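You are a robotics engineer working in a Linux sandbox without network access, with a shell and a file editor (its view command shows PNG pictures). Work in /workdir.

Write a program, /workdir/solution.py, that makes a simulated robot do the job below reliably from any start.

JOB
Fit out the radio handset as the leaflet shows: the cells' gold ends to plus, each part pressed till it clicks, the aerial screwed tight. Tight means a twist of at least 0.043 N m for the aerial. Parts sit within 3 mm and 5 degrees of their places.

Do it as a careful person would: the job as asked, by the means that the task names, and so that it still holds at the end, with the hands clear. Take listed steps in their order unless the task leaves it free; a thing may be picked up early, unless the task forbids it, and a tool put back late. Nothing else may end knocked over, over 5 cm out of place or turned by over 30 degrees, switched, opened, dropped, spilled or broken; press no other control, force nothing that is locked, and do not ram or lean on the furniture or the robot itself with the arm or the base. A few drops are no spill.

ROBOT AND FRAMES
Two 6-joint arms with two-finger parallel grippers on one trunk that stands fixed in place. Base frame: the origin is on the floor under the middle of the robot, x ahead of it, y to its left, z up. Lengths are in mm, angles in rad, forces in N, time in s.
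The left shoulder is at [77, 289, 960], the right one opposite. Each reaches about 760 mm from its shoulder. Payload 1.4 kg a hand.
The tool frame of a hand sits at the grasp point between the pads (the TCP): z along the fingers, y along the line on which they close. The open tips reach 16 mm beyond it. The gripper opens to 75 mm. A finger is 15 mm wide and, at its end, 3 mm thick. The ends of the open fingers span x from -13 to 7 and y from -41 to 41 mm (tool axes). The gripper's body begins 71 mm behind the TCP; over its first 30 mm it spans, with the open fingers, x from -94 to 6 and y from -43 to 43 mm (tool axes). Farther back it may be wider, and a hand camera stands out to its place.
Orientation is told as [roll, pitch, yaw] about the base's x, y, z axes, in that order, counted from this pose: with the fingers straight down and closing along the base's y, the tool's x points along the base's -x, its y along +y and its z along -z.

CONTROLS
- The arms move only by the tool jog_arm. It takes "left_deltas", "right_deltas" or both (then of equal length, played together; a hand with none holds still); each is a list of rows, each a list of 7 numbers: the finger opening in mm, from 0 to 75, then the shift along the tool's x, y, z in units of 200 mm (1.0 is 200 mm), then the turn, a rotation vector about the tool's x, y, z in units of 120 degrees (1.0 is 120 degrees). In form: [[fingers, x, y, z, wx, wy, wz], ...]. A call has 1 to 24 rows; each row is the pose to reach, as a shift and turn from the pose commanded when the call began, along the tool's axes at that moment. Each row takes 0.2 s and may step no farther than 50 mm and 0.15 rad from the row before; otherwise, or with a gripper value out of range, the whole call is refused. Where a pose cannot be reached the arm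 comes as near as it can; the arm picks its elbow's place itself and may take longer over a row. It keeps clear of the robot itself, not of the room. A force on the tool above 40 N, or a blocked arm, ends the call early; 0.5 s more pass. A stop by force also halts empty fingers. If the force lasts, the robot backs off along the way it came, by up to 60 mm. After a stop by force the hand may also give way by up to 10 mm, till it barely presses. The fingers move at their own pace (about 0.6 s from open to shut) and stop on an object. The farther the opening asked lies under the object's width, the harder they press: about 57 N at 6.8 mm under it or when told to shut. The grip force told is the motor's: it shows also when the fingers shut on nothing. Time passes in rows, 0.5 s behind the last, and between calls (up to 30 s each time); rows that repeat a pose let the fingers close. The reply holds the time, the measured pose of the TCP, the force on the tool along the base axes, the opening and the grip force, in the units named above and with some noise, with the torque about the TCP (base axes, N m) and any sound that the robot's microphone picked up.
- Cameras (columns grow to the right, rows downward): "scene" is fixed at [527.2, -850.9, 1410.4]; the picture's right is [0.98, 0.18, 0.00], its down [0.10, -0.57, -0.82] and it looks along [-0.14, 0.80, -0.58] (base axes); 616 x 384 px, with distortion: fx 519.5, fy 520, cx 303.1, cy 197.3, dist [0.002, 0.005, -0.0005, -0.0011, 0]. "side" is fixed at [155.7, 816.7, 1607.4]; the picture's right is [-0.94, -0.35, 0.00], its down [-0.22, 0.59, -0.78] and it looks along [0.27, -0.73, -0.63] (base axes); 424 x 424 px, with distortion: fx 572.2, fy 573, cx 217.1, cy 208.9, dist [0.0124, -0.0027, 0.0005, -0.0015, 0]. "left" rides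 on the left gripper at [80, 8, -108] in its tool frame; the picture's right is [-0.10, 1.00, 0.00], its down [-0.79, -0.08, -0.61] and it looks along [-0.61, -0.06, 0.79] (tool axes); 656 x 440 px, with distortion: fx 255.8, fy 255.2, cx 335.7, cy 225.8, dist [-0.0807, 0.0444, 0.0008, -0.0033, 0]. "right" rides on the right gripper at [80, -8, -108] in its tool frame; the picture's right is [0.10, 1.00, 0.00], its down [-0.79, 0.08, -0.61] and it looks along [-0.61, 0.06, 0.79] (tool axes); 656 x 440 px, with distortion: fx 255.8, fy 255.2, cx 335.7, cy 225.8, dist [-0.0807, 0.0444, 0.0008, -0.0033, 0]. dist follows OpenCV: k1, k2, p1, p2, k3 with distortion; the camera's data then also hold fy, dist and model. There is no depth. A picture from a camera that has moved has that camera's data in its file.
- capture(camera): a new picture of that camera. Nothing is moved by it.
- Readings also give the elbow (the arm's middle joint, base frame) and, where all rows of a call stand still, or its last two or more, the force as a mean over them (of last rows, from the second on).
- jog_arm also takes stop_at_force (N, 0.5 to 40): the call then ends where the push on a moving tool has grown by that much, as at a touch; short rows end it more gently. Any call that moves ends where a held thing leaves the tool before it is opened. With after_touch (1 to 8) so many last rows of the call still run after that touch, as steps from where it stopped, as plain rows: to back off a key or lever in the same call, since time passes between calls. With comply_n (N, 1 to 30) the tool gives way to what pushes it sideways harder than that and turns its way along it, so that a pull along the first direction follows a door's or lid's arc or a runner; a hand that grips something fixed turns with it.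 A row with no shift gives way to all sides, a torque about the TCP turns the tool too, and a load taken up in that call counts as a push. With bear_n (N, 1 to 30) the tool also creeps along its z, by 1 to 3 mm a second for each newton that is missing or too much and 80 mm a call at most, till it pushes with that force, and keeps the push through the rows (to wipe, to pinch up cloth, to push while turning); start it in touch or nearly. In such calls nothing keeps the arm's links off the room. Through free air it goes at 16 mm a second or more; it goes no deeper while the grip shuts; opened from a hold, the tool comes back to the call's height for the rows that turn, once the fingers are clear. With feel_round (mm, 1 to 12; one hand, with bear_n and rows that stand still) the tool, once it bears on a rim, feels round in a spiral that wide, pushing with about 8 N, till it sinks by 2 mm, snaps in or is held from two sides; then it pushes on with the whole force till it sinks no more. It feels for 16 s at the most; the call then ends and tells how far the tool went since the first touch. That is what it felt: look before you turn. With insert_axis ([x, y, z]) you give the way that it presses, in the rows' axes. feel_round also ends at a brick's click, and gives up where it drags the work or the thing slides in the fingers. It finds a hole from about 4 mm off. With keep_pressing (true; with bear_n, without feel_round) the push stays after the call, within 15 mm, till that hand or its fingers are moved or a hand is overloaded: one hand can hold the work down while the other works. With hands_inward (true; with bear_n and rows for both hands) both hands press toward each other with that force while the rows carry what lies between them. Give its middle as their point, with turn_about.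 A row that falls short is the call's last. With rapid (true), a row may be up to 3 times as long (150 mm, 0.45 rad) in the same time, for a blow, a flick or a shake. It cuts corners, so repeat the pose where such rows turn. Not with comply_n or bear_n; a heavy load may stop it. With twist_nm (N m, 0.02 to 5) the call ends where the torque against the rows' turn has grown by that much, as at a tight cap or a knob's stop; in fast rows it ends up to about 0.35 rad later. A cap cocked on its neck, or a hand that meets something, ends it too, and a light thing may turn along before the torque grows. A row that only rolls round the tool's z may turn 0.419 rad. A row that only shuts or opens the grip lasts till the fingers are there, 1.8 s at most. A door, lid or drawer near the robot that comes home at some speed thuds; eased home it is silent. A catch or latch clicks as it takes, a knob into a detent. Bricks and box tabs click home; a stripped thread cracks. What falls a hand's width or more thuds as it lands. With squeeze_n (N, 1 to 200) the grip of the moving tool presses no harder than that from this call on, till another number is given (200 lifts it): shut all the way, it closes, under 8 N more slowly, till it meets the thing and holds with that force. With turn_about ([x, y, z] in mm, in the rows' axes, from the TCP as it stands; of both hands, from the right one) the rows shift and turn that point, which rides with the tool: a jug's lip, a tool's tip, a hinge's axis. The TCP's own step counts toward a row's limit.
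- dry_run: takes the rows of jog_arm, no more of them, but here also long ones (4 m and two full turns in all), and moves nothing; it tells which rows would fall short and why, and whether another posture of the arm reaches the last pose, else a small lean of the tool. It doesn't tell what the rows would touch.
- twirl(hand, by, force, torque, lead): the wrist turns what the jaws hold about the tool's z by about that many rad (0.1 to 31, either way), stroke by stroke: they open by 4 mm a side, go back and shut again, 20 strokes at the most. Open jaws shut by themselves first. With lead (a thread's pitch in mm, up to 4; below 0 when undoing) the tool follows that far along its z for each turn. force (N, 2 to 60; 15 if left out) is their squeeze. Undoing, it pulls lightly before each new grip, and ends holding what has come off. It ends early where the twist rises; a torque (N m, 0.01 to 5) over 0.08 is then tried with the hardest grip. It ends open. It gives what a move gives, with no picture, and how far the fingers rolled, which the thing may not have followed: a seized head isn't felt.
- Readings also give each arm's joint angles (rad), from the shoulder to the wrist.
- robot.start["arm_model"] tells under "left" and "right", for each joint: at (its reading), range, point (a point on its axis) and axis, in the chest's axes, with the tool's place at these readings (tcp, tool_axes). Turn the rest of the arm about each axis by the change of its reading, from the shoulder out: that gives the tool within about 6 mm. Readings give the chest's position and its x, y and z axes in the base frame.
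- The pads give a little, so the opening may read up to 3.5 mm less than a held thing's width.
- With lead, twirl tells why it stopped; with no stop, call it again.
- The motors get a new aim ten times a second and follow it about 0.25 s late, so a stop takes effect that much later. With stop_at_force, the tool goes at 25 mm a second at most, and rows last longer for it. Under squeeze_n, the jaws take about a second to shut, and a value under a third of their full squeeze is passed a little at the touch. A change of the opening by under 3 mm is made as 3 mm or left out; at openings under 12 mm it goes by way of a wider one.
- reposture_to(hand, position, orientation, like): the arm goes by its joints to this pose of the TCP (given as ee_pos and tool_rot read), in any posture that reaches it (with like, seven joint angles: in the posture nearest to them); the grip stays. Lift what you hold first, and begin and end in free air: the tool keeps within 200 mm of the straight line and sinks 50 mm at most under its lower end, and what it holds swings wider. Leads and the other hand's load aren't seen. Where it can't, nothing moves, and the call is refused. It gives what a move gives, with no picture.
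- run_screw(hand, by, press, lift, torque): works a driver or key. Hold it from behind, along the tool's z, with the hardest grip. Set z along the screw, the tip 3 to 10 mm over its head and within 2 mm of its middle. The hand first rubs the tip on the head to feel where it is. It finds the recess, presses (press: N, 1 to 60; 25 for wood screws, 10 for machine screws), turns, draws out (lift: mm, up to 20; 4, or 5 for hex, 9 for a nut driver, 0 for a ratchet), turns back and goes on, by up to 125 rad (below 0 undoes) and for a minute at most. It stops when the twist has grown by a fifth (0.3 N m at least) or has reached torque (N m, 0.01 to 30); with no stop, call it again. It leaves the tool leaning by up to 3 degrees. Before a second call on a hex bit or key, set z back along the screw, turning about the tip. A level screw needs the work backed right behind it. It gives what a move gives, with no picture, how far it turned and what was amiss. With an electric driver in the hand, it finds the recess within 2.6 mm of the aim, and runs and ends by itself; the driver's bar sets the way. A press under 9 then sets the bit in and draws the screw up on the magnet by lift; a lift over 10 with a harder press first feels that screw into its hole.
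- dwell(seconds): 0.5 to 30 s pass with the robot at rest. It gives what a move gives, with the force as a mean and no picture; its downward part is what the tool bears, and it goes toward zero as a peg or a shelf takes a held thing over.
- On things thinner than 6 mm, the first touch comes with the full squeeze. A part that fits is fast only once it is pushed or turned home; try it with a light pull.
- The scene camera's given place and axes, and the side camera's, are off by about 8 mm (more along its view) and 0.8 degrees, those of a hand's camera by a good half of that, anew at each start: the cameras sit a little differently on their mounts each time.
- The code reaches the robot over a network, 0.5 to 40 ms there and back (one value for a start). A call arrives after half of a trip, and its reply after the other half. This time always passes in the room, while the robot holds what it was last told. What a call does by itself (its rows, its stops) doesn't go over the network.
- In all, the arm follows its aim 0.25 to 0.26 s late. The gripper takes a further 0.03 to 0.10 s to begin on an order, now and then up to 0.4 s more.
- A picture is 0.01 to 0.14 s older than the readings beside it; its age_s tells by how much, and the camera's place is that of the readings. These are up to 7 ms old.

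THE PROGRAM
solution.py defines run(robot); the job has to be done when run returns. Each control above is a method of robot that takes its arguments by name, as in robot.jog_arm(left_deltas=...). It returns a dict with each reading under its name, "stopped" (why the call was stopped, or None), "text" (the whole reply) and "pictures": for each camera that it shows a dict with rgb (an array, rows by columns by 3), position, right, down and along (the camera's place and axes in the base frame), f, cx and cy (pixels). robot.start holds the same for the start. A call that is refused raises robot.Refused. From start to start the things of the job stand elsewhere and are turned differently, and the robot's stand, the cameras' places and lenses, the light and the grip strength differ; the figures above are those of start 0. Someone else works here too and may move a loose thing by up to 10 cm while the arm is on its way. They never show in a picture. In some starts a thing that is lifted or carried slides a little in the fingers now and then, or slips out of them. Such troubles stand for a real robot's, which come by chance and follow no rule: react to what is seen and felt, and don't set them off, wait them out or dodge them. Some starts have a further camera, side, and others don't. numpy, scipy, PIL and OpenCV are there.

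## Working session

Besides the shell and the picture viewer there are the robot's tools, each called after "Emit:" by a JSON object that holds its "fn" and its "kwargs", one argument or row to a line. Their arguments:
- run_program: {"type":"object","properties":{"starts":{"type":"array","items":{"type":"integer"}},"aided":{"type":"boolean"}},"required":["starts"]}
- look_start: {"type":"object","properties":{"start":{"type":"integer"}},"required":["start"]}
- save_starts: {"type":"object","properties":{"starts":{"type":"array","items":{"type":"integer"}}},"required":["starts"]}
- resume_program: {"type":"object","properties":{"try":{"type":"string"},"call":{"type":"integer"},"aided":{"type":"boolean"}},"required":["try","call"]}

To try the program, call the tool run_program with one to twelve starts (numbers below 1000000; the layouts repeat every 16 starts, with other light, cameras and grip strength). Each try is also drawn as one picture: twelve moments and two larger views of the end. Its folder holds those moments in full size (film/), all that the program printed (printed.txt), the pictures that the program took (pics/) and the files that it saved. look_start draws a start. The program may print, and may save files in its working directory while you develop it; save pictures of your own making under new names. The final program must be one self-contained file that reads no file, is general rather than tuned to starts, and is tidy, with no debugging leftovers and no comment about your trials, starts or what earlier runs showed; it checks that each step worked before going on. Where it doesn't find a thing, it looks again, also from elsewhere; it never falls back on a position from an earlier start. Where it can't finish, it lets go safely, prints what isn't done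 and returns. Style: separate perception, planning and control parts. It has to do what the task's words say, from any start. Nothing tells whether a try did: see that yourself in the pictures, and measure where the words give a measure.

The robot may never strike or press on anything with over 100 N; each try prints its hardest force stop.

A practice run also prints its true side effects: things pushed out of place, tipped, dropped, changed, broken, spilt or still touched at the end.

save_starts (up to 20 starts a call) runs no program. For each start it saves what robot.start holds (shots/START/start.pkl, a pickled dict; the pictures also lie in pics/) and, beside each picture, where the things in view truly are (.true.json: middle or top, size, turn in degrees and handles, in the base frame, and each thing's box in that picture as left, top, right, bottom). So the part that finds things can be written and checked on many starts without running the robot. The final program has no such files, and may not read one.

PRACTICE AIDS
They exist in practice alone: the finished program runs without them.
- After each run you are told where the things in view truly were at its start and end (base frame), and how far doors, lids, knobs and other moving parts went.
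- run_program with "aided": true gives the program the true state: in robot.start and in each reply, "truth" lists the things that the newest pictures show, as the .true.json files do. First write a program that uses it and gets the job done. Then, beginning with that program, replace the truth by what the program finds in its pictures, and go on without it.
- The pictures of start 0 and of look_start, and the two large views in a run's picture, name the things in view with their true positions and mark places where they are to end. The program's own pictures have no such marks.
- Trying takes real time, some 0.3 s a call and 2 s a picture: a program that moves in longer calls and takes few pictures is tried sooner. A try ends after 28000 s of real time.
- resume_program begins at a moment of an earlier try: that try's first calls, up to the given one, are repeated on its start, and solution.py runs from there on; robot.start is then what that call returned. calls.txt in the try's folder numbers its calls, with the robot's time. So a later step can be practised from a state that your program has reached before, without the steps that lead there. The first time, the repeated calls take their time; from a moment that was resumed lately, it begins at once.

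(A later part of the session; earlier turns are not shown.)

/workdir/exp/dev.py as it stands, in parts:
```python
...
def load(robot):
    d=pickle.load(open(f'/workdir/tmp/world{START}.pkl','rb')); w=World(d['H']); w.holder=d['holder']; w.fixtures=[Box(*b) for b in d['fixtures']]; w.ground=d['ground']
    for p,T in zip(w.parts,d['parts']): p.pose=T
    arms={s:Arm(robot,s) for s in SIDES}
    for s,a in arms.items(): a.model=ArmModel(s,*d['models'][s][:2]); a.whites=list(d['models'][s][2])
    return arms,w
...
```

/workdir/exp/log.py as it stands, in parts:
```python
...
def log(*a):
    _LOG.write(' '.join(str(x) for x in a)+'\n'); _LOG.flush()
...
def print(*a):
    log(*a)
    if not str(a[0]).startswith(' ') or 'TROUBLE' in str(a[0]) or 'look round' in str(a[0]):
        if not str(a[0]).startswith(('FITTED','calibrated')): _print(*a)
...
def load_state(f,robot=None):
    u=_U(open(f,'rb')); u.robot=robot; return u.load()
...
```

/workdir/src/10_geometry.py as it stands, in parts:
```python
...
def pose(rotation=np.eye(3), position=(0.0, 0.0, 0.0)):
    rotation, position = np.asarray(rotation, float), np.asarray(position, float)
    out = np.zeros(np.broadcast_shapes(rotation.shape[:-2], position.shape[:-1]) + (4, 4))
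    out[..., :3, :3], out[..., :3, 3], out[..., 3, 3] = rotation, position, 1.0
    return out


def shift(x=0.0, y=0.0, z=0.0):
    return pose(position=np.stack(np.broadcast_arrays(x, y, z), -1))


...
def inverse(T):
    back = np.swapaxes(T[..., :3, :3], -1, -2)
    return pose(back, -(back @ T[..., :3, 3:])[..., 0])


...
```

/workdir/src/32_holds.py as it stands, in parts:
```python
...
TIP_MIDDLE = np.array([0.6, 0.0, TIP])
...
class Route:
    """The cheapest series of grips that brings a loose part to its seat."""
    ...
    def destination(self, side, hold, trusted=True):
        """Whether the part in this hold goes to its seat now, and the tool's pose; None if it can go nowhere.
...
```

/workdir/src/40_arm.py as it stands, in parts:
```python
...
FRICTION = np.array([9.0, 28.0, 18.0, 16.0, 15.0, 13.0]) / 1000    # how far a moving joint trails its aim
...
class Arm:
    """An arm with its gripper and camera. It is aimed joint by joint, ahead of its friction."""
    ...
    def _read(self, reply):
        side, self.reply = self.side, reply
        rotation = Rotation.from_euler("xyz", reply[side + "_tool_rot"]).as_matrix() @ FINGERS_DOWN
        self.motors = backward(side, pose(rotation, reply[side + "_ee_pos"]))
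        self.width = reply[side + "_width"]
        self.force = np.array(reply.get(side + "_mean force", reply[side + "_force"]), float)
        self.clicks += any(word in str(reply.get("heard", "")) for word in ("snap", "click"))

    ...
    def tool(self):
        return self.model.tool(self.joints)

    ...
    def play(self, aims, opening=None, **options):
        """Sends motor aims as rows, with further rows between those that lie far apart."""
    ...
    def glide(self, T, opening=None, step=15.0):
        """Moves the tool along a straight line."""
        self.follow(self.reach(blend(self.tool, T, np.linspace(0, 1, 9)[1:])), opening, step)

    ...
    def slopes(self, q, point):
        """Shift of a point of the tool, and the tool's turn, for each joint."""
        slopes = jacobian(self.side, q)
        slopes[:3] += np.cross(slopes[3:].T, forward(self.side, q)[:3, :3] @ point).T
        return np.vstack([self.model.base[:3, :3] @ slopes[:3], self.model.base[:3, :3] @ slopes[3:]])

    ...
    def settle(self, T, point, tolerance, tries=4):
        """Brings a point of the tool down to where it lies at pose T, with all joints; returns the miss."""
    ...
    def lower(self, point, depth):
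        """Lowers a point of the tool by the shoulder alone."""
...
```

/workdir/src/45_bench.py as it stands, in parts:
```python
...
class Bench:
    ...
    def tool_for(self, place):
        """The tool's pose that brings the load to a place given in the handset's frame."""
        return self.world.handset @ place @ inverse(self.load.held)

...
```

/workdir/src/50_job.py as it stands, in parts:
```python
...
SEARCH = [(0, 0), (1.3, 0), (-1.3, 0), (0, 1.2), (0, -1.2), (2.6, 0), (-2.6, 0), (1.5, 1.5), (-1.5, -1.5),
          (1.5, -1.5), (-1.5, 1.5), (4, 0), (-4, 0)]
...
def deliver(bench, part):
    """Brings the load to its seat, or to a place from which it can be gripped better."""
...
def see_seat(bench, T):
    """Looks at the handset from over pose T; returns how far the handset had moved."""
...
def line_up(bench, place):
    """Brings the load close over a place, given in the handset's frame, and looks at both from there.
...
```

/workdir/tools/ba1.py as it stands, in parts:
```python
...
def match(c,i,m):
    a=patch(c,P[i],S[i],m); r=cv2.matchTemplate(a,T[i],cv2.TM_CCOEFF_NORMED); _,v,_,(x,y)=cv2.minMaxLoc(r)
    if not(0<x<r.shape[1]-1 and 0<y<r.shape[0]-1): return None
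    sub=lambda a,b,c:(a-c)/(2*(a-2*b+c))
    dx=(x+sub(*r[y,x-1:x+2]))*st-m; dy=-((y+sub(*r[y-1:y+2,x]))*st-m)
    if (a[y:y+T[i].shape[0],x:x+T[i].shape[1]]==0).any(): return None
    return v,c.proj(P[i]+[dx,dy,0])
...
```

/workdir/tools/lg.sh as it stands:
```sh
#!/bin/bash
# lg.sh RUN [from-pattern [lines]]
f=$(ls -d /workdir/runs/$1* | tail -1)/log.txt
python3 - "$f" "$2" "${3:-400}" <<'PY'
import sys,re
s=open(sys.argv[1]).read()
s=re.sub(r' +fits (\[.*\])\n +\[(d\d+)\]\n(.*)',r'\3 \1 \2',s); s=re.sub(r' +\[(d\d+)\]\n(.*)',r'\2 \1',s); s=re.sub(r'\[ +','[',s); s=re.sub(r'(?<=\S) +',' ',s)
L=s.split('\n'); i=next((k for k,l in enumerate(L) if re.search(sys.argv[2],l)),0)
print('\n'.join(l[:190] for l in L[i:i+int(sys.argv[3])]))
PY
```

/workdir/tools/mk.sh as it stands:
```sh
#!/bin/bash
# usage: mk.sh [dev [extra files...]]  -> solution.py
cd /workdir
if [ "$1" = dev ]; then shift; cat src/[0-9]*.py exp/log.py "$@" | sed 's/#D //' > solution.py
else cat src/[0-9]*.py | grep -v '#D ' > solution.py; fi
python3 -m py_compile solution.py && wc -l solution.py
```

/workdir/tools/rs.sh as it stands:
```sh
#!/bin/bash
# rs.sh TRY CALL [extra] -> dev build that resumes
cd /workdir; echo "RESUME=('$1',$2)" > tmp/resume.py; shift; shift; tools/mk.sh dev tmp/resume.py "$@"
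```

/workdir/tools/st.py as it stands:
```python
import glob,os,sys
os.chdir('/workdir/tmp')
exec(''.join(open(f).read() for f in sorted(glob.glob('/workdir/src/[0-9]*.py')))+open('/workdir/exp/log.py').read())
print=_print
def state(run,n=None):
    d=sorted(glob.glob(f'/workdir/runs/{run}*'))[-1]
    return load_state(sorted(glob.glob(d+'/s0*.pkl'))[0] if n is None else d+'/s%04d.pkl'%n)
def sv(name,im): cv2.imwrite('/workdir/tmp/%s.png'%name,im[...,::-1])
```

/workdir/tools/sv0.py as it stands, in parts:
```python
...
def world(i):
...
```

Emit:
{"fn": "run_program", "kwargs": {
  "starts": [1,2,3],
  "aided": true
}}

```text
start 1: the program ran to its end; ended at 1887 s after 919 calls; force stops 0; side effects: none; picture: runs/033_start1/film.png
truly, at the start (base frame, mm): radio handset middle [522.0, 122.0, 767.0], turned -148.0 degrees; green cell middle [470.0, -12.0, 752.0], turned -93.0 degrees; green cell middle [447.0, -125.0, 747.0], turned 16.0 degrees; cell cover middle [352.0, 49.0, 752.0], turned 43.0 degrees; crystal middle [346.0, 222.0, 744.0], turned -102.0 degrees; red stick knob middle [389.0, 289.0, 750.0], turned 104.0 degrees; blue stick knob middle [544.0, 309.0, 750.0], turned 7.0 degrees; aerial middle [492.0, -62.0, 798.0], turned -90.0 degrees; yellow two-by-two sloped brick middle [405.0, -315.0, 752.0], turned 87.0 degrees; toy wheel middle [485.0, -411.0, 754.0], turned to 0.0 degrees (shut 0.0, open 360.0); red two-by-two sloped brick middle [480.0, -315.0, 752.0], turned 92.0 degrees; black two-by-two sloped brick middle [405.0, -225.0, 752.0], turned 94.0 degrees; toy wheel middle [485.0, -509.0, 754.0], turned to 0.0 degrees (shut 0.0, open 360.0); dark grey wheeled base middle [525.0, -460.0, 758.0], turned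 -90.0 degrees; black two-by-two sloped brick middle [480.0, -225.0, 752.0], turned 97.0 degrees; toy wheel middle [565.0, -411.0, 754.0], turned to 0.0 degrees (shut 0.0, open 360.0)
truly, at the end (base frame, mm): radio handset middle [518.0, 122.0, 767.0], turned -148.0 degrees; green cell middle [499.0, 153.0, 781.0], turned -146.0 degrees; green cell middle [515.0, 128.0, 781.0], turned -147.0 degrees; cell cover middle [507.0, 140.0, 782.0], turned 32.0 degrees; crystal middle [574.0, 109.0, 783.0], turned 32.0 degrees; red stick knob middle [565.0, 161.0, 794.0], turned -154.0 degrees; blue stick knob middle [463.0, 97.0, 794.0], turned -22.0 degrees; aerial middle [540.0, 89.0, 825.0], turned -19.0 degrees; yellow two-by-two sloped brick middle [405.0, -315.0, 752.0], turned 87.0 degrees; black two-by-two sloped brick middle [405.0, -225.0, 752.0], turned 94.0 degrees; red two-by-two sloped brick middle [480.0, -315.0, 752.0], turned 92.0 degrees; black two-by-two sloped brick middle [480.0, -225.0, 752.0], turned 97.0 degrees; toy wheel middle [485.0, -411.0, 754.0], turned to 0.0 degrees (shut 0.0, open 360.0); dark grey wheeled base middle [525.0, -460.0, 758.0], turned -90.0 degrees; grey two-by-four building plate middle [555.0, -315.0, 745.0], turned -82.0 degrees; toy wheel middle [485.0, -509.0, 754.0], turned to 0.0 degrees (shut 0.0, open 360.0)
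truly, parts that move: toy wheel turns from 0 (shut) to 360 (open) degrees: 0 at the start, 0 to 0 on the way, 0 at the end; toy wheel turns from 0 (shut) to 360 (open) degrees: 0 at the start, 0 to 0 on the way, 0 at the end; toy wheel turns from 0 (shut) to 360 (open) degrees: 0 at the start, 0 to 0 on the way, 0 at the end; toy wheel turns from 0 (shut) to 360 (open) degrees: 0 at the start, 0 to 0 on the way, 0 at the end
  TROUBLE the second cell is not where it was clock 276.5
  look round 0
  TROUBLE: takes it out again
  TROUBLE the fingers did not close squarely on the red knob clock 961.2
  look round 0
  TROUBLE the fingers did not close squarely on the red knob clock 1044.7
  look round 1
The handset is fitted out.

start 2: the program ran to its end; ended at 947 s after 458 calls; force stops 0; side effects: none; picture: runs/033_start2/film.png
truly, at the start (base frame, mm): radio handset middle [477.0, -79.0, 767.0], turned 149.0 degrees; green cell middle [627.0, 7.0, 747.0], turned -23.0 degrees; green cell middle [354.0, 1.0, 747.0], turned -66.0 degrees; cell cover middle [548.0, 58.0, 752.0], turned -26.0 degrees; crystal middle [421.0, 90.0, 744.0], turned -153.0 degrees; red stick knob middle [446.0, 167.0, 750.0], turned 113.0 degrees; blue stick knob middle [361.0, 63.0, 750.0], turned -59.0 degrees; aerial middle [689.0, -168.0, 798.0], turned -49.0 degrees; cell holder middle [650.0, -203.0, 750.0], turned -49.0 degrees; leaflet middle [735.0, 156.0, 873.0], turned -40.0 degrees
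truly, at the end (base frame, mm): radio handset middle [477.0, -82.0, 767.0], turned 149.0 degrees; green cell middle [496.0, -51.0, 781.0], turned 147.0 degrees; green cell middle [480.0, -77.0, 782.0], turned 145.0 degrees; cell cover middle [488.0, -64.0, 782.0], turned -31.0 degrees; crystal middle [490.0, -138.0, 782.0], turned 149.0 degrees; red stick knob middle [532.0, -106.0, 794.0], turned 86.0 degrees; blue stick knob middle [430.0, -44.0, 794.0], turned -53.0 degrees; aerial middle [456.0, -116.0, 825.0], turned -14.0 degrees
truly, parts that move: toy wheel turns from 0 (shut) to 360 (open) degrees: 0 at the start, 0 to 0 on the way, 0 at the end; toy wheel turns from 0 (shut) to 360 (open) degrees: 0 at the start, 0 to 0 on the way, 0 at the end; toy wheel turns from 0 (shut) to 360 (open) degrees: 0 at the start, 0 to 0 on the way, 0 at the end
The handset is fitted out.

start 3: the program ran to its end; ended at 1019 s after 480 calls; force stops 1, the hardest at 40 N; side effects: none; picture: runs/033_start3/film.png
truly, at the start (base frame, mm): radio handset middle [481.0, 114.0, 767.0], turned 8.0 degrees; green cell middle [631.0, -17.0, 747.0], turned 33.0 degrees; green cell middle [500.0, -134.0, 747.0], turned -143.0 degrees; cell cover middle [609.0, 294.0, 752.0], turned 11.0 degrees; crystal middle [394.0, 237.0, 744.0], turned 71.0 degrees; red stick knob middle [559.0, 220.0, 750.0], turned 79.0 degrees; blue stick knob middle [655.0, 172.0, 750.0], turned 148.0 degrees; aerial middle [523.0, -34.0, 798.0], turned -77.0 degrees; cell holder middle [472.0, -45.0, 750.0], turned -77.0 degrees; black two-by-two sloped brick middle [455.0, -225.0, 752.0], turned 94.0 degrees; black two-by-two sloped brick middle [530.0, -225.0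, 752.0], turned 97.0 degrees; yellow two-by-two sloped brick middle [455.0, -315.0, 752.0], turned 87.0 degrees; red two-by-two sloped brick middle [530.0, -315.0, 752.0], turned 92.0 degrees; red two-by-two sloped brick middle [605.0, -225.0, 752.0], turned -90.0 degrees; grey two-by-four building plate middle [605.0, -315.0, 745.0], turned -82.0 degrees; toy wheel middle [535.0, -411.0, 754.0], turned to 0.0 degrees (shut 0.0, open 360.0)
truly, at the end (base frame, mm): radio handset middle [481.0, 115.0, 767.0], turned 8.0 degrees; green cell middle [486.0, 80.0, 781.0], turned 10.0 degrees; green cell middle [482.0, 109.0, 781.0], turned 6.0 degrees; cell cover middle [484.0, 94.0, 782.0], turned 8.0 degrees; crystal middle [436.0, 150.0, 782.0], turned -172.0 degrees; red stick knob middle [423.0, 99.0, 794.0], turned -112.0 degrees; blue stick knob middle [542.0, 116.0, 794.0], turned 156.0 degrees; aerial middle [476.0, 155.0, 825.0], turned -10.0 degrees; yellow two-by-two sloped brick middle [455.0, -315.0, 752.0], turned 87.0 degrees; black two-by-two sloped brick middle [455.0, -225.0, 752.0], turned 94.0 degrees; red two-by-two sloped brick middle [530.0, -315.0, 752.0], turned 92.0 degrees; black two-by-two sloped brick middle [530.0, -225.0, 752.0], turned 97.0 degrees; toy wheel middle [535.0, -411.0, 754.0], turned to 0.0 degrees (shut 0.0, open 360.0); dark grey wheeled base middle [575.0, -460.0, 758.0], turned -90.0 degrees; toy wheel middle [535.0, -509.0, 754.0], turned to 0.0 degrees (shut 0.0, open 360.0); grey two-by-four building plate middle [605.0, -315.0, 745.0], turned -82.0 degrees
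truly, parts that move: toy wheel turns from 0 (shut) to 360 (open) degrees: 0 at the start, 0 to 0 on the way, 0 at the end; toy wheel turns from 0 (shut) to 360 (open) degrees: 0 at the start, 0 to 0 on the way, 0 at the end; toy wheel turns from 0 (shut) to 360 (open) degrees: 0 at the start, 0 to 0 on the way, 0 at the end
  TROUBLE the left arm stopped: stopped in row 1 (left hand): the force on the tool passed its limit at 40 N (the readings are from after the stop); the commanded pose is now the measured one clock 809.5
The handset is fitted out.
```

```bash
cd /workdir && grep -h 'screw\|torques' runs/033_start*/log.txt | cut -c1-200; tools/lg.sh 033_start3 'take aerial' 42 | grep -v 'held False\|handset moved\|^ *T ' | cut -c1-330; tools/lg.sh 033_start1 'take crystal' 150 | grep -v 'held False\|handset moved\|^ *T \|path\|^    part' | cut -c1-130 | head -90
```

```text
  screw left angle 97 lean 28
  torques [ 70  90  70  80  70  40  50  70  50  70 140 180 210 230]
  screw right angle 97 lean 28
  torques [ 60  10  30  10  30  80  70  80  50  50 100 240 230 220]
  screw left angle 97 lean 28
  screw left angle 97 lean 28
  torques [ 80  80  60  80  70  50 120 140 190 190 170]
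  take aerial left cost 2.6 lean 30 skew 0.0 opening 34 [528.2 -39.5 796.3]
      path gaps 23 8 8 | 19
    part [-0.6 -0.5 0.2 -0.1 0.1 5.5] d041
    part [-0.4 0.1 -0.1 -0.0 0.0 -0.2] d042
    width 13.5 of 14.5 [-0.8 0.8 -0.1 -0.1 -0.1 -0.3]
  @341 
  deliver aerial seat lean 31 [480.3 153.8 803.7]
      path gaps 13 13 37 | 20
    trimmed [0.5 -0.3 9.5 -0.1 -0.3 0.0] [0.1 -0.2 0.6] w 13.5 
    lowered [-0.2 0.2 5.8 0.1 0.1 0.0] [-1.1 0.0 1.7] w 13.5 
    sunk [-0.3 0.6 3.5 0.2 0.1 0.1] [-0.9 0.8 6.0] w 13.5 
    try 0 0 height 3.5
  @358 
  screw left angle 97 lean 28
      path gaps 4 4 8 | 20
    handset not seen
    stroke 1 w 27.5 turned -96.9 [20.0 -20.0 40.0] [-4.8 0.8 -0.3] q [98.1 28.8] lag [-5 21 -21 21 -16 -19] off [-1.8 -0.2 15.2] 
    handset not seen
    stroke 2 w 13.8 turned -96.9 [30.0 0.0 100.0] [-4.8 -0.6 4.1] q [97.9 29.2] lag [-6 47 -10 44 2 -23] off [0.7 0.7 16.2] 
    handset not seen
    stroke 3 w 14.0 turned -97.0 [10.0 20.0 70.0] [-5.1 0.0 5.1] q [97.1 30.0] lag [-6 44 -4 36 2 -21] off [1.3 0.8 16.0] 
    handset not seen
    stroke 4 w 14.0 turned -97.1 [50.0 -20.0 60.0] [-5.5 -0.3 5.6] q [97.0 30.1] lag [-6 42 0 32 3 -20] off [0.6 0.4 15.5] 
    handset not seen
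    stroke 5 w 13.8 turned -96.9 [60.0 -10.0 90.0] [-3.9 -0.6 4.3] q [97.3 29.8] lag [-8 47 -10 44 -1 -24] off [0.1 0.5 16.2] 
   STOP [[229, 694, 1689, 564, 1170, -813], [229, 694, 1689, 564, 1170, -813], [229, 694, 1689, 564, 1170, -813]] [237.1 660.6 1694.8 531.8 1167.5 -796.3] {}
  TROUBLE the left arm stopped: stopped in row 1 (left hand): the force on the tool passed its limit at 40 N (the readings are from after the stop); the commanded pose is now the measured on
  @398 
  screw left angle 97 lean 28
      path gaps 3 3 11 | 27
    handset not seen
  take crystal left cost 11.8 lean 30 skew 0.0 opening 36 [340.1 226.3 743.5]
    width 14.8 of 16.0 [-0.6 1.2 0.4 0.5 0.1 1.0]
  @273 
  deliver crystal relay lean -59 [503.3 160.6 817.6]
  @282 
  take crystal left cost 1.9 lean 23 skew 0.0 opening 36 [503.6 148.0 804.1]
    width 14.8 of 16.0 [-0.1 1.7 -0.2 0.8 -0.0 2.7]
  @292 
  deliver crystal relay lean 22 [386.4 50.1 768.8]
  @300 
  take crystal left cost 1.8 lean 23 skew 0.0 opening 36 [388.3 49.5 751.8]
    width 14.8 of 16.0 [-0.4 -0.6 0.3 0.7 0.3 1.0]
  @308 
  deliver crystal seat lean 22 [568.7 121.0 800.2]
    trimmed [-0.3 1.1 1.2 0.8 -0.3 0.0] [1.5 -0.8 1.7] w 14.8 
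    lowered [0.0 1.4 1.0 0.8 -0.4 -0.0] [-0.8 0.8 2.3] w 14.8 
    sunk [1.1 2.6 0.6 1.0 -0.4 -0.1] [2.5 -0.6 4.1] w 14.8 
    try 0 0 height 0.6
    10 [1.2 1.7 -1.7 0.7 -0.4 -0.0] [2.9 -1.2 10.1] w 14.8 
    16 [0.9 0.1 -4.2 0.6 -0.4 0.0] [4.2 -0.9 16.8] w 14.8 snap
FITTED crystal clock 665.7
  @327 
  take red knob left cost 1.5 lean 15 skew 0.0 opening 38 [382.2 293.3 749.3]
    width 16.4 of 17.5 [0.1 2.0 1.3 -0.5 0.4 -0.9]
  @338 
  deliver red knob seat lean 15 [559.3 170.3 810.0]
    trimmed [0.1 3.8 10.5 0.9 0.3 -0.4] [2.3 -1.4 3.4] w 16.4 
    lowered [0.5 3.9 9.4 0.9 0.2 -0.4] [-5.9 1.6 4.4] w 16.4 
    sunk [-0.5 3.6 9.1 1.1 0.2 -0.2] [5.1 -1.4 9.2] w 16.4 
    try 0 0 height 9.1
    trimmed [-1.7 4.4 10.2 1.1 -0.2 -0.2] [0.1 -0.8 2.7] w 16.4 
    lowered [-1.7 5.0 9.3 1.3 -0.2 -0.2] [-2.0 0.3 3.9] w 16.4 
    sunk [-2.0 4.9 8.8 1.2 -0.3 -0.0] [3.1 -0.8 9.0] w 16.4 
    try 1.3 0 height 8.8
    trimmed [0.1 0.1 14.4 0.1 0.3 0.1] [0.3 -0.5 1.6] w 16.4 
    lowered [2.7 -2.7 8.8 -0.6 -0.1 0.1] [-7.0 1.9 5.1] w 16.4 
    sunk [1.6 -2.5 9.1 -0.4 -0.1 0.2] [5.4 -0.3 10.1] w 16.4 
    try -1.3 0 height 9.1
    trimmed [-4.3 -0.4 10.7 0.0 0.9 0.3] [3.9 -1.1 2.8] w 16.4 
    lowered [-5.0 -0.1 9.8 -0.0 1.0 0.3] [1.3 -0.5 6.1] w 16.4 
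    sunk [-5.6 -0.7 9.2 0.1 1.1 0.5] [4.8 -0.5 10.4] w 16.4 
    try 0 1.2 height 9.2
    trimmed [-0.2 2.6 10.6 0.6 0.3 0.1] [2.8 -1.2 2.4] w 16.4 
    lowered [-0.3 3.2 9.5 0.7 0.2 0.0] [2.9 -0.8 4.9] w 16.4 
    sunk [-0.3 3.0 9.1 0.7 0.2 0.1] [3.4 -0.4 7.9] w 16.4 
    try 0 -1.2 height 9.1
    trimmed [-3.2 7.3 9.9 1.3 0.1 -0.3] [7.0 -2.9 2.6] w 16.4 
    lowered [-2.9 7.9 6.7 1.4 0.1 -0.4] [-3.0 0.1 1.8] w 16.4 
    sunk [-3.1 7.6 -0.1 1.6 0.1 -0.3] [-2.7 0.0 1.2] w 16.4 
    try 2.6 0 height -0.1
    10 [-2.8 7.4 -1.7 1.5 0.2 -0.3] [5.6 -2.8 12.0] w 16.4 
    16 [-2.1 7.4 -3.5 1.6 0.2 -0.4] [4.7 -1.7 16.2] w 16.4 
    22 [-1.3 6.5 -5.2 1.3 0.0 -0.3] [0.8 0.8 21.3] w 16.4 
    28 [-4.6 9.7 -14.9 2.1 0.7 -0.3] [1.5 -1.0 23.4] w 16.4 
  @424 
  poke red knob left 0.0 lean 0
  @444 
  poke red knob left 0.0 lean 0
  @463 
  TROUBLE: takes it out again
  @463 
  take red knob left cost 1.7 lean 23 skew 0.0 opening 38 [562.0 170.1 800.0]
    width 0.0 of 17.5 [0.2 0.1 1.3 0.0 -0.1 -0.1]
  TROUBLE the fingers did not close squarely on the red knob clock 961.2
  @481 
  look round 0
  found red knob [([581.0, 141.0, 772.0], 0.62)]
  found blue knob [([537.0, 318.0, 749.0], 0.94)]
  found aerial [([491.0, -55.0, 798.0], 1.0)]
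  @510 
  take red knob left cost 3.7 lean 7 skew 0.0 opening 38 [581.2 141.3 771.8]
    width 22.2 of 17.5 [0.4 0.4 1.4 -0.1 0.0 0.0]
  TROUBLE the fingers did not close squarely on the red knob clock 1044.7
  @527 
  look round 1
  found red knob [([578.0, 148.0, 778.0], 0.66)]
  found blue knob [([538.0, 318.0, 750.0], 1.0)]
  found aerial [([490.0, -54.0, 798.0], 1.0)]
  @595 
  take red knob left cost 16.8 lean 26 skew -0.3 opening 37 [578.2 148.0 778.0]
```

```bash
cd /workdir && cat > tmp/h.py <<'EOF'
_stroke=Arm.stroke
def stroke(self,q,run):
    b=BB[0]; _stroke(self,q,run)
    if b.load:
        p=b.load.part; log('       stroke',np.sign(run).astype(int),'err',(self.joints-q)*1000,'at',(inverse(b.world.handset)@self.tool@b.load.held-p.seat)[:3,3],self.force)
Arm.stroke=stroke
BB=[0]
def hook(b):
    BB[0]=b; global SEARCH; SEARCH=SEARCH[:3]
    print('q',np.degrees(b.arm.joints))
    try: deliver(b,b.load.part)
    except Trouble as e: print(e)
    print('q',np.degrees(b.arm.joints)); print(b.arm.slopes(b.arm.joints,TIP_MIDDLE)[:3])
    return True
EOF
tools/rs.sh 033_start1 338 tmp/h.py
```

```text
2283 solution.py
```

Emit:
{"fn": "resume_program", "kwargs": {
  "try": "033_start1",
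  "call": 338
}}

```text
start 1: the program ran to its end; ended at 763 s after 36 calls; force stops 0; side effects: none; picture: runs/034_start1/film.png
truly, at the start (base frame, mm): radio handset middle [522.0, 122.0, 767.0], turned -148.0 degrees; green cell middle [470.0, -12.0, 752.0], turned -93.0 degrees; green cell middle [447.0, -125.0, 747.0], turned 16.0 degrees; cell cover middle [352.0, 49.0, 752.0], turned 43.0 degrees; crystal middle [346.0, 222.0, 744.0], turned -102.0 degrees; red stick knob middle [389.0, 289.0, 750.0], turned 104.0 degrees; blue stick knob middle [544.0, 309.0, 750.0], turned 7.0 degrees; aerial middle [492.0, -62.0, 798.0], turned -90.0 degrees; yellow two-by-two sloped brick middle [405.0, -315.0, 752.0], turned 87.0 degrees; toy wheel middle [485.0, -411.0, 754.0], turned to 0.0 degrees (shut 0.0, open 360.0); red two-by-two sloped brick middle [480.0, -315.0, 752.0], turned 92.0 degrees; black two-by-two sloped brick middle [405.0, -225.0, 752.0], turned 94.0 degrees; toy wheel middle [485.0, -509.0, 754.0], turned to 0.0 degrees (shut 0.0, open 360.0); dark grey wheeled base middle [525.0, -460.0, 758.0], turned -90.0 degrees; black two-by-two sloped brick middle [480.0, -225.0, 752.0], turned 97.0 degrees; toy wheel middle [565.0, -411.0, 754.0], turned to 0.0 degrees (shut 0.0, open 360.0)
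truly, at the end (base frame, mm): radio handset middle [519.0, 122.0, 767.0], turned -148.0 degrees; green cell middle [500.0, 153.0, 781.0], turned -146.0 degrees; green cell middle [516.0, 127.0, 781.0], turned -147.0 degrees; cell cover middle [508.0, 140.0, 782.0], turned 32.0 degrees; crystal middle [575.0, 109.0, 782.0], turned 31.0 degrees; red stick knob middle [566.0, 161.0, 794.0], turned 164.0 degrees; blue stick knob middle [544.0, 309.0, 750.0], turned 7.0 degrees; aerial middle [492.0, -62.0, 798.0], turned -90.0 degrees; leaflet middle [742.0, 94.0, 873.0], turned -89.0 degrees; cell holder middle [440.0, -62.0, 750.0], turned -90.0 degrees; yellow two-by-two sloped brick middle [405.0, -315.0, 752.0], turned 87.0 degrees; black two-by-two sloped brick middle [405.0, -225.0, 752.0], turned 94.0 degrees; red two-by-two sloped brick middle [480.0, -315.0, 752.0], turned 92.0 degrees; toy wheel middle [485.0, -411.0, 754.0], turned to 0.0 degrees (shut 0.0, open 360.0); black two-by-two sloped brick middle [480.0, -225.0, 752.0], turned 97.0 degrees; red two-by-two sloped brick middle [555.0, -225.0, 752.0], turned -90.0 degrees
truly, parts that move: toy wheel turns from 0 (shut) to 360 (open) degrees: 0 at the start, 0 to 0 on the way, 0 at the end; toy wheel turns from 0 (shut) to 360 (open) degrees: 0 at the start, 0 to 0 on the way, 0 at the end; toy wheel turns from 0 (shut) to 360 (open) degrees: 0 at the start, 0 to 0 on the way, 0 at the end; toy wheel turns from 0 (shut) to 360 (open) degrees: 0 at the start, 0 to 0 on the way, 0 at the end
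q [  0.3  22.6 121.2  30.7  76.3 -66.5]
q [14.5 59.2 47.6 59.6 91.5  7.4]
[[-130.1 -129.7 -262.1 -250.6   45.7   -5.4]
 [-499.1   35.6   68.8   64.8  175.9  -44.3]
 [  -2.1 -496.5 -270.4  -18.5   -0.3    0.1]]
```

```bash
cd /workdir && tools/lg.sh 034 '' 80 | cut -c1-150
```

```text
q [0.3 22.6 121.2 30.7 76.3 -66.5]
  deliver red knob seat lean 15 [559.3 170.3 810.0]
      path gaps 40 36 37 | 36
    held False [-0.0 0.0 -0.0] [-0.0 0.0 -0.0] w 16.4 [1.0, 0.85, 0.85, 0.85] d001
    handset moved [-0.8 -0.2 0.1 -0.1 -0.1 -0.1]
       stroke [-1 1 1 -1 -1 1] err [1.8 -3.8 7.1 5.6 1.3 2.2] at [1.9 -0.8 12.9] [-2.0 0.2 1.3]
       stroke [-1 1 1 -1 -1 1] err [-1.2 -5.6 -0.3 -2.1 -4.3 -3.5] at [-1.6 1.8 15.9] [0.0 -0.0 1.7]
       stroke [-1 1 1 -1 -1 1] err [-0.1 -8.3 3.2 -2.4 -0.6 2.4] at [-1.2 1.6 16.3] [0.3 -0.5 1.6]
       stroke [-1 1 1 -1 -1 1] err [1.0 -4.9 9.2 -5.7 -0.5 -0.0] at [0.1 0.9 13.1] [-1.4 -0.3 1.5]
    held False [0.1 -0.0 0.0] [0.0 0.0 -0.0] w 16.4 [1.0, 0.85, 0.85, 0.85] d002
    handset moved [0.2 0.2 -0.4 0.0 -0.1 -0.0]
       stroke [0 0 0 1 -1 0] err [0.1 3.2 5.4 -17.4 14.4 -2.4] at [-4.3 0.9 11.0] [3.6 -0.6 2.0]
       stroke [0 0 0 1 -1 0] err [-0.6 -1.9 5.6 -9.7 8.3 -0.2] at [-2.3 -0.1 10.3] [1.3 -0.4 1.6]
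       stroke [0 0 0 1 -1 0] err [-0.4 0.1 -0.6 -11.9 15.4 0.2] at [-4.4 0.4 10.6] [1.1 0.2 3.0]
       stroke [0 0 0 1 -1 0] err [-0.4 0.9 -2.4 -11.1 14.3 -0.4] at [-4.4 0.7 10.8] [4.0 -0.6 3.4]
       stroke [0 0 0 1 -1 0] err [0.1 0.8 -1.4 -12.3 15.4 0.1] at [-4.4 0.9 10.8] [4.2 -0.9 2.6]
       stroke [0 0 0 1 -1 0] err [-0.3 -2.5 5.7 -14.5 10.4 -0.2] at [-3.3 0.6 10.5] [1.3 -0.2 2.5]
    trimmed [-3.3 0.6 10.5 0.1 0.9 0.0] [1.3 -0.2 2.5] w 16.4 
    lowered [-4.0 0.5 9.9 0.1 1.0 0.0] [4.9 -1.9 5.6] w 16.4 
    sunk [-4.7 -0.2 9.1 0.0 1.0 0.3] [4.1 -0.5 10.4] w 16.4 
    try 0 0 height 9.1
       stroke [-1 1 1 -1 -1 1] err [-1.8 -4.4 9.3 -2.1 -11.8 -1.4] at [0.2 1.4 12.7] [-1.6 -0.1 1.2]
       stroke [-1 1 1 -1 -1 1] err [-0.0 -2.5 2.3 -2.2 -13.2 -2.8] at [-0.1 3.4 13.7] [-0.8 -0.5 1.7]
       stroke [-1 1 1 -1 -1 1] err [3.6 5.3 -0.2 1.6 -5.3 5.9] at [1.4 2.9 10.4] [-2.4 0.7 1.1]
       stroke [-1 1 1 -1 -1 1] err [-0.7 -3.1 -1.1 1.4 -7.9 1.3] at [-1.0 2.7 14.8] [-0.7 -0.3 1.2]
    held False [-0.0 -0.0 0.0] [0.0 -0.0 -0.0] w 16.4 [1.0, 0.85, 0.85, 0.85] d003
    handset moved [0.0 -0.1 0.1 0.0 0.0 0.0]
       stroke [0 0 0 0 1 0] err [0.3 0.0 13.4 -3.3 -1.9 0.8] at [0.5 0.2 11.1] [3.9 -1.6 0.6]
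       stroke [0 0 0 1 1 0] err [0.7 2.3 -0.2 8.2 0.4 0.9] at [0.6 -0.4 10.0] [3.4 -1.2 1.3]
       stroke [0 0 0 1 1 0] err [-0.1 -1.6 14.3 -8.5 -1.0 -0.3] at [0.2 -0.2 7.3] [3.8 -1.5 0.4]
       stroke [0 0 0 1 0 0] err [0.0 -1.4 14.3 -10.5 -2.5 0.0] at [0.8 -0.4 4.4] [2.4 -1.2 0.1]
       stroke [0 0 0 1 1 0] err [-0.4 1.7 3.2 -4.1 -2.7 -0.4] at [0.6 -0.5 2.8] [1.5 -0.7 -0.3]
       stroke [0 0 0 1 1 0] err [-0.9 0.6 2.0 -4.6 -3.7 -0.8] at [0.5 -0.5 2.0] [2.3 -0.8 2.9]
    trimmed [0.5 -0.5 2.0 -0.1 -0.4 0.1] [2.3 -0.8 2.9] w 16.4 
    lowered [0.4 -0.1 1.9 -0.1 -0.3 0.1] [2.7 -0.2 4.0] w 16.4 
    sunk [1.7 1.8 1.1 0.0 -0.3 -0.2] [5.2 -1.3 6.9] w 16.4 
    try 1.3 0 height 1.1
    10 [2.0 0.8 -1.7 -0.0 -0.4 -0.2] [4.9 -1.2 12.4] w 16.4 snap
q [14.5 59.2 47.6 59.6 91.5 7.4]
[[-130.1 -129.7 -262.1 -250.6 45.7 -5.4]
 [-499.1 35.6 68.8 64.8 175.9 -44.3]
 [-2.1 -496.5 -270.4 -18.5 -0.3 0.1]]
```

```bash
cd /workdir && python3 - <<'EOF'
exec(open('/workdir/tools/st.py').read())
for s in (1,2,3):
    fs=sorted(glob.glob(f'/workdir/runs/033_start{s}/s0*.pkl'))
    for f in (fs[len(fs)//2],fs[-1]):
        b=load_state(f)
        for side,a in b.arms.items(): print(s,side[0],'lag+',(0.8*FRICTION-a.stroke_bias[0])*1000,'lag-',(-0.8*FRICTION-a.stroke_bias[1])*1000)
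EOF
```

```text
1 l lag+ [ 8.0 27.6  7.8 22.8 21.7 14.6] lag- [ -7.0 -22.4 -20.7 -15.6 -16.6 -14.3]
1 r lag+ [ 7.2 22.4 14.4 12.8 12.0 10.4] lag- [ -7.2 -22.4 -14.4 -12.8 -12.0 -10.4]
1 l lag+ [ 8.7 25.5 16.1 18.2 17.0 15.1] lag- [ -7.8 -22.4 -14.9 -22.8 -14.7 -17.1]
1 r lag+ [ 7.2 22.4 14.4 12.8 12.0 10.4] lag- [ -7.2 -22.4 -14.4 -12.8 -12.0 -10.4]
2 l lag+ [ 9.2 25.8 16.2 12.3 16.3 10.4] lag- [ -7.2 -22.4 -14.4 -23.5 -12.5 -19.2]
2 r lag+ [ 6.9 27.1 10.8 12.8 14.6 11.5] lag- [ -6.1 -22.4 -14.4 -13.7 -12.4 -10.8]
2 l lag+ [ 9.2 26.9 16.2 13.7 16.3 10.4] lag- [ -7.3 -22.4 -15.3 -23.5 -14.6 -17.6]
2 r lag+ [ 6.9 22.8 11.9 17.4 12.9 10.3] lag- [ -6.9 -22.4 -14.4 -15.2 -14.9 -14.3]
3 l lag+ [ 7.2 25.3 12.4 12.1 14.7 14.0] lag- [ -7.9 -22.4 -14.4 -12.3 -10.6 -13.6]
3 r lag+ [ 5.8 25.7 15.4 12.8 12.2 11.0] lag- [ -7.7 -22.4 -14.4 -18.1 -12.8 -12.6]
3 l lag+ [ 9.2 22.7  9.1 13.8 11.8 16.2] lag- [ -5.8 -22.4 -18.3  -8.8 -11.7 -13.8]
3 r lag+ [ 5.8 25.7 15.4 12.8 12.2 11.0] lag- [ -7.7 -22.4 -14.4 -18.1 -12.8 -12.6]
```

```bash
cd /workdir && cat > tmp/h.py <<'EOF'
def hook(bench):
    arm,load,world=bench.arm,bench.load,bench.world; part=load.part
    _,tool=Route(bench.models,world,part).destination(arm.side,load.hold._replace(tool=inverse(load.held)))
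    seat = pose((inverse(world.handset) @ tool @ load.held)[:3, :3], part.seat[:3, 3])
    see_seat(bench, shift(z=part.travel) @ tool)
    at=lambda:(inverse(world.handset)@arm.tool@load.held-seat)[:3,3]
    for off in [(2.5,0),(0,2.5),(-2.5,0),(0,-2.5),(2,2),(-2,-2)]:
        mouth=shift(*off,part.travel)@seat
        arm.glide(bench.tool_for(shift(z=14) @ mouth)); foot=line_up(bench,shift(z=2)@mouth)
        arm.lower(foot,at()[2]-part.travel+1); a=at(); t0=arm.reply['clock']
        r=arm.robot.jog_arm(**{arm.side+'_deltas':[[0,0,0,0,0,0,0]]*2},bear_n=6,feel_round=4,insert_axis=(-arm.tool[2,:3]).tolist())
        arm._read(r); arm.aim=arm.motors; arm.aim_known=False
        log('FR',off,a,'->',at(),'%.0fs'%(r['clock']-t0),arm.force,r['stopped'],[(k,v) for k,v in r.items() if not re.match('left_|right_|chest|text|pict|clock|stopped',k)])
        if arm.clicks>hook.c: break
        arm.glide(shift(z=20)@arm.tool,step=6)
    return True
_h=hook
def hook(b): hook.c=b.arm.clicks; return _h(b)
EOF
tools/rs.sh 033_start1 338 tmp/h.py
```

```text
2287 solution.py
```

Emit:
{"fn": "resume_program", "kwargs": {
  "try": "033_start1",
  "call": 338
}}

```text
start 1: the program ran to its end; ended at 817 s after 45 calls; force stops 0; side effects: hs red is still touched; picture: runs/035_start1/film.png
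truly, at the start (base frame, mm): radio handset middle [522.0, 122.0, 767.0], turned -148.0 degrees; green cell middle [470.0, -12.0, 752.0], turned -93.0 degrees; green cell middle [447.0, -125.0, 747.0], turned 16.0 degrees; cell cover middle [352.0, 49.0, 752.0], turned 43.0 degrees; crystal middle [346.0, 222.0, 744.0], turned -102.0 degrees; red stick knob middle [389.0, 289.0, 750.0], turned 104.0 degrees; blue stick knob middle [544.0, 309.0, 750.0], turned 7.0 degrees; aerial middle [492.0, -62.0, 798.0], turned -90.0 degrees; yellow two-by-two sloped brick middle [405.0, -315.0, 752.0], turned 87.0 degrees; toy wheel middle [485.0, -411.0, 754.0], turned to 0.0 degrees (shut 0.0, open 360.0); red two-by-two sloped brick middle [480.0, -315.0, 752.0], turned 92.0 degrees; black two-by-two sloped brick middle [405.0, -225.0, 752.0], turned 94.0 degrees; toy wheel middle [485.0, -509.0, 754.0], turned to 0.0 degrees (shut 0.0, open 360.0); dark grey wheeled base middle [525.0, -460.0, 758.0], turned -90.0 degrees; black two-by-two sloped brick middle [480.0, -225.0, 752.0], turned 97.0 degrees; toy wheel middle [565.0, -411.0, 754.0], turned to 0.0 degrees (shut 0.0, open 360.0)
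truly, at the end (base frame, mm): radio handset middle [517.0, 120.0, 767.0], turned -148.0 degrees; cell cover middle [506.0, 138.0, 782.0], turned 32.0 degrees; crystal middle [573.0, 107.0, 782.0], turned 31.0 degrees; red stick knob middle [564.0, 159.0, 794.0], turned 163.0 degrees; blue stick knob middle [544.0, 309.0, 750.0], turned 7.0 degrees; aerial middle [492.0, -62.0, 798.0], turned -90.0 degrees; leaflet middle [742.0, 94.0, 873.0], turned -89.0 degrees; cell holder middle [440.0, -62.0, 750.0], turned -90.0 degrees; yellow two-by-two sloped brick middle [405.0, -315.0, 752.0], turned 87.0 degrees; black two-by-two sloped brick middle [405.0, -225.0, 752.0], turned 94.0 degrees; red two-by-two sloped brick middle [480.0, -315.0, 752.0], turned 92.0 degrees; toy wheel middle [485.0, -411.0, 754.0], turned to 0.0 degrees (shut 0.0, open 360.0); black two-by-two sloped brick middle [480.0, -225.0, 752.0], turned 97.0 degrees; red two-by-two sloped brick middle [555.0, -225.0, 752.0], turned -90.0 degrees; dark grey wheeled base middle [525.0, -460.0, 758.0], turned -90.0 degrees; grey two-by-four building plate middle [555.0, -315.0, 745.0], turned -82.0 degrees
truly, parts that move: toy wheel turns from 0 (shut) to 360 (open) degrees: 0 at the start, 0 to 0 on the way, 0 at the end; toy wheel turns from 0 (shut) to 360 (open) degrees: 0 at the start, 0 to 0 on the way, 0 at the end; toy wheel turns from 0 (shut) to 360 (open) degrees: 0 at the start, 0 to 0 on the way, 0 at the end; toy wheel turns from 0 (shut) to 360 (open) degrees: 0 at the start, 0 to 0 on the way, 0 at the end
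```

```bash
cd /workdir && grep 'FR\|handset moved' runs/035*/log.txt | cut -c1-420
```

```text
    handset moved [-0.8 -0.0  0.0 -0.2 -0.1 -0.1]
    handset moved [ 0.3 -0.0 -0.2 -0.0 -0.1 -0.1]
FR (2.5, 0) [ 4.4 -2.1  9.5] -> [ 6.8 -0.1  8.5] 18s [-0.8  0.1  7.5] None [("left joints allow a turn about the tool's z of", [2.269, -1.92]), ('the left tool went since the first touch', [-0.2, 0.2, -0.3])]
    handset moved [-0.0 -0.2  0.1  0.0  0.0 -0.0]
FR (0, 2.5) [0.5 2.7 9.6] -> [2.8 4.2 8.4] 18s [0.2 0.1 7.3] None [("left joints allow a turn about the tool's z of", [2.269, -1.92]), ('the left tool went since the first touch', [-0.1, 0.2, 0.1])]
    handset moved [-0.1 -0.0 -0.3  0.0  0.1 -0.0]
FR (-2.5, 0) [-2.2 -0.7  9.5] -> [5.3 3.5 1.7] 20s [-0.2  1.3  7.2] stopped in row 2 (left hand): it sank and bears again, or is held from two sides; the commanded pose is now the measured one [("left joints allow a turn about the tool's z of", [2.269, -1.92]), ('the left tool went since the first touch', [-4.6, -5.4, -8.8])]
    handset moved [ 2.9  1.0 -0.1 -0.0 -0.1 -0.3]
    handset moved [ 0.1 -0.3 -0.1  0.0 -0.0 -0.1]
FR (0, -2.5) [ 2.4 -4.4  9.5] -> [1.2 0.6 0.2] 4s [-2.3  0.6  5.0] stopped in row 2 (left hand): it sank and bears again, or is held from two sides; the commanded pose is now the measured one [("left joints allow a turn about the tool's z of", [2.269, -1.92]), ('the left tool went since the first touch', [1.5, -1.2, -10.1]), ('heard', 'snap')]
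```

```bash
cd /workdir && cat > tmp/h.py <<'EOF'
def hook(bench):
    arm,load,world=bench.arm,bench.load,bench.world; part=load.part
    _,tool=Route(bench.models,world,part).destination(arm.side,load.hold._replace(tool=inverse(load.held)))
    see_seat(bench, shift(z=part.travel) @ tool)
    T=shift(z=30)@tool
    for lead in (0.3,0.0,-0.3):
        arm.settle(T,TIP_MIDDLE,9,1); m0=arm.motors; rest=m0+lead*FRICTION*arm.drive
        sh=lambda t:log('X',t,'aim',(arm.aim-m0)*1000,'at',(arm.motors-m0)*1000,np.round((np.delete(arm.reply['left_joint angles'],2)-m0)*1000).astype(int))
        sh('settled %.1f'%lead)
        arm.play([rest]*2); sh('rest')
        arm.play([rest]*6); sh('rest')
        e=np.eye(6)
        for j in (4,3):
            arm.play([rest-0.02*e[j],rest-0.04*e[j],rest-0.04*e[j]]); sh('back%d'%j)
            arm.play(np.linspace(rest-0.02*e[j],rest+0.015*e[j],5)); sh('fwd')
            arm.play([rest]*2); sh('rest')
    return True
EOF
tools/rs.sh 033_start1 338 tmp/h.py
```

```text
2286 solution.py
```

Emit:
{"fn": "resume_program", "kwargs": {
  "try": "033_start1",
  "call": 338
}}

```text
start 1: the program ran to its end; ended at 731 s after 29 calls; force stops 0; side effects: hs red is still touched; picture: runs/036_start1/film.png
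truly, at the start (base frame, mm): radio handset middle [522.0, 122.0, 767.0], turned -148.0 degrees; green cell middle [470.0, -12.0, 752.0], turned -93.0 degrees; green cell middle [447.0, -125.0, 747.0], turned 16.0 degrees; cell cover middle [352.0, 49.0, 752.0], turned 43.0 degrees; crystal middle [346.0, 222.0, 744.0], turned -102.0 degrees; red stick knob middle [389.0, 289.0, 750.0], turned 104.0 degrees; blue stick knob middle [544.0, 309.0, 750.0], turned 7.0 degrees; aerial middle [492.0, -62.0, 798.0], turned -90.0 degrees; yellow two-by-two sloped brick middle [405.0, -315.0, 752.0], turned 87.0 degrees; toy wheel middle [485.0, -411.0, 754.0], turned to 0.0 degrees (shut 0.0, open 360.0); red two-by-two sloped brick middle [480.0, -315.0, 752.0], turned 92.0 degrees; black two-by-two sloped brick middle [405.0, -225.0, 752.0], turned 94.0 degrees; toy wheel middle [485.0, -509.0, 754.0], turned to 0.0 degrees (shut 0.0, open 360.0); dark grey wheeled base middle [525.0, -460.0, 758.0], turned -90.0 degrees; black two-by-two sloped brick middle [480.0, -225.0, 752.0], turned 97.0 degrees; toy wheel middle [565.0, -411.0, 754.0], turned to 0.0 degrees (shut 0.0, open 360.0)
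truly, at the end (base frame, mm): radio handset middle [519.0, 122.0, 767.0], turned -148.0 degrees; cell cover middle [508.0, 140.0, 782.0], turned 32.0 degrees; crystal middle [575.0, 109.0, 782.0], turned 31.0 degrees; red stick knob middle [563.0, 160.0, 825.0], turned 164.0 degrees; blue stick knob middle [544.0, 309.0, 750.0], turned 7.0 degrees; aerial middle [492.0, -62.0, 798.0], turned -90.0 degrees; leaflet middle [742.0, 94.0, 873.0], turned -89.0 degrees; cell holder middle [440.0, -62.0, 750.0], turned -90.0 degrees; yellow two-by-two sloped brick middle [405.0, -315.0, 752.0], turned 87.0 degrees; black two-by-two sloped brick middle [405.0, -225.0, 752.0], turned 94.0 degrees; red two-by-two sloped brick middle [480.0, -315.0, 752.0], turned 92.0 degrees; toy wheel middle [485.0, -411.0, 754.0], turned to 0.0 degrees (shut 0.0, open 360.0); black two-by-two sloped brick middle [480.0, -225.0, 752.0], turned 97.0 degrees; red two-by-two sloped brick middle [555.0, -225.0, 752.0], turned -90.0 degrees; dark grey wheeled base middle [525.0, -460.0, 758.0], turned -90.0 degrees; grey two-by-four building plate middle [555.0, -315.0, 745.0], turned -82.0 degrees
truly, parts that move: toy wheel turns from 0 (shut) to 360 (open) degrees: 0 at the start, 0 to 0 on the way, 0 at the end; toy wheel turns from 0 (shut) to 360 (open) degrees: 0 at the start, 0 to 0 on the way, 0 at the end; toy wheel turns from 0 (shut) to 360 (open) degrees: 0 at the start, 0 to 0 on the way, 0 at the end; toy wheel turns from 0 (shut) to 360 (open) degrees: 0 at the start, 0 to 0 on the way, 0 at the end
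```

```bash
cd /workdir && grep '^X' runs/036*/log.txt | sed 's/\[ */[/g; s/  */ /g' | cut -c1-200
```

```text
X settled 0.3 aim [-9.0 23.6 11.2 -21.6 -15.0 12.0] at [0.0 0.0 0.0 0.0 0.0 0.0] [-1 -1 3 -1 -1 0]
X rest aim [-2.7 8.4 5.4 -4.8 -4.5 3.9] at [0.3 -3.1 4.2 -3.0 0.4 0.2] [1 -3 1 -1 1 0]
X rest aim [-2.7 8.4 5.4 -4.8 -4.5 3.9] at [0.3 -3.1 4.2 -3.0 0.4 0.2] [1 -3 1 -1 1 0]
X back4 aim [-2.7 8.4 5.4 -4.8 -44.5 3.9] at [0.6 -2.4 5.1 -0.8 -28.6 0.9] [1 -3 5 -1 -29 0]
X fwd aim [-2.7 8.4 5.4 -4.8 10.5 3.9] at [0.3 -3.5 9.2 -2.2 -8.7 0.5] [-1 -3 7 -1 -8 0]
X rest aim [-2.7 8.4 5.4 -4.8 -4.5 3.9] at [0.7 -3.1 8.5 -1.9 -8.6 0.9] [1 -3 7 -1 -10 0]
X back3 aim [-2.7 8.4 5.4 -44.8 -4.5 3.9] at [0.6 -2.3 7.2 -24.7 -8.5 -0.4] [-1 -3 5 -22 -10 0]
X fwd aim [-2.7 8.4 5.4 10.2 -4.5 3.9] at [0.5 -2.2 12.1 -4.2 -8.5 -1.1] [1 -3 14 -5 -8 0]
X rest aim [-2.7 8.4 5.4 -4.8 -4.5 3.9] at [-0.0 -2.4 11.7 0.3 -9.4 -1.4] [-1 -3 12 0 -10 0]
X settled 0.0 aim [-7.9 32.2 -5.1 -6.1 -18.1 12.4] at [0.0 0.0 0.0 0.0 0.0 0.0] [0 3 -4 3 -1 -1]
X rest aim [0.0 0.0 0.0 0.0 0.0 0.0] at [0.9 0.1 8.0 0.9 -1.2 -1.5] [1 1 6 3 -1 -1]
X rest aim [0.0 0.0 0.0 0.0 0.0 0.0] at [0.9 0.0 7.7 1.3 -1.2 -1.5] [1 1 6 3 -1 -1]
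X back4 aim [0.0 0.0 0.0 0.0 -40.0 0.0] at [1.5 -1.4 11.4 -1.5 -21.2 -0.8] [1 1 8 2 -21 -1]
X fwd aim [0.0 0.0 0.0 0.0 15.0 0.0] at [0.8 1.2 6.5 3.3 -1.6 -1.5] [1 1 10 2 -2 -1]
X rest aim [0.0 0.0 0.0 0.0 0.0 0.0] at [1.2 2.2 4.2 4.2 -3.4 -1.1] [1 1 8 2 -2 -1]
X back3 aim [0.0 0.0 0.0 -40.0 0.0 0.0] at [0.8 0.4 7.0 -18.3 -4.2 -0.8] [1 -1 10 -19 -2 -1]
X fwd aim [0.0 0.0 0.0 15.0 0.0 0.0] at [1.2 1.3 6.2 -5.9 -2.9 -1.6] [1 1 8 -5 -2 -1]
X rest aim [0.0 0.0 0.0 0.0 0.0 0.0] at [1.0 -0.5 8.1 -4.1 -3.2 -1.7] [1 -1 8 -4 -4 -1]
X settled -0.3 aim [-8.3 23.0 9.0 -13.4 -12.8 14.4] at [0.0 0.0 0.0 0.0 0.0 0.0] [0 0 0 0 -1 1]
X rest aim [2.7 -8.4 -5.4 4.8 4.5 -3.9] at [2.5 -1.7 -1.1 2.2 2.3 0.4] [2 -1 0 2 3 0]
X rest aim [2.7 -8.4 -5.4 4.8 4.5 -3.9] at [2.5 -1.7 -1.1 2.2 2.3 0.4] [2 -1 0 2 3 0]
X back4 aim [2.7 -8.4 -5.4 4.8 -35.5 -3.9] at [3.5 -2.2 -0.5 1.9 -16.0 0.5] [4 -1 -2 2 -16 0]
X fwd aim [2.7 -8.4 -5.4 4.8 19.5 -3.9] at [2.4 -1.2 -3.3 3.9 2.3 0.4] [2 -1 -2 2 1 0]
X rest aim [2.7 -8.4 -5.4 4.8 4.5 -3.9] at [3.9 -0.6 3.6 3.2 1.2 1.2] [4 -1 3 2 1 0]
X back3 aim [2.7 -8.4 -5.4 -35.2 4.5 -3.9] at [3.0 -1.8 5.5 -27.9 1.5 -0.4] [2 -1 5 -28 1 0]
X fwd aim [2.7 -8.4 -5.4 19.8 4.5 -3.9] at [3.1 -1.9 6.3 -0.1 1.3 0.3] [2 -1 7 0 1 0]
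X rest aim [2.7 -8.4 -5.4 4.8 4.5 -3.9] at [3.2 -1.7 4.8 4.1 0.5 -0.4] [2 -1 7 4 1 0]
```

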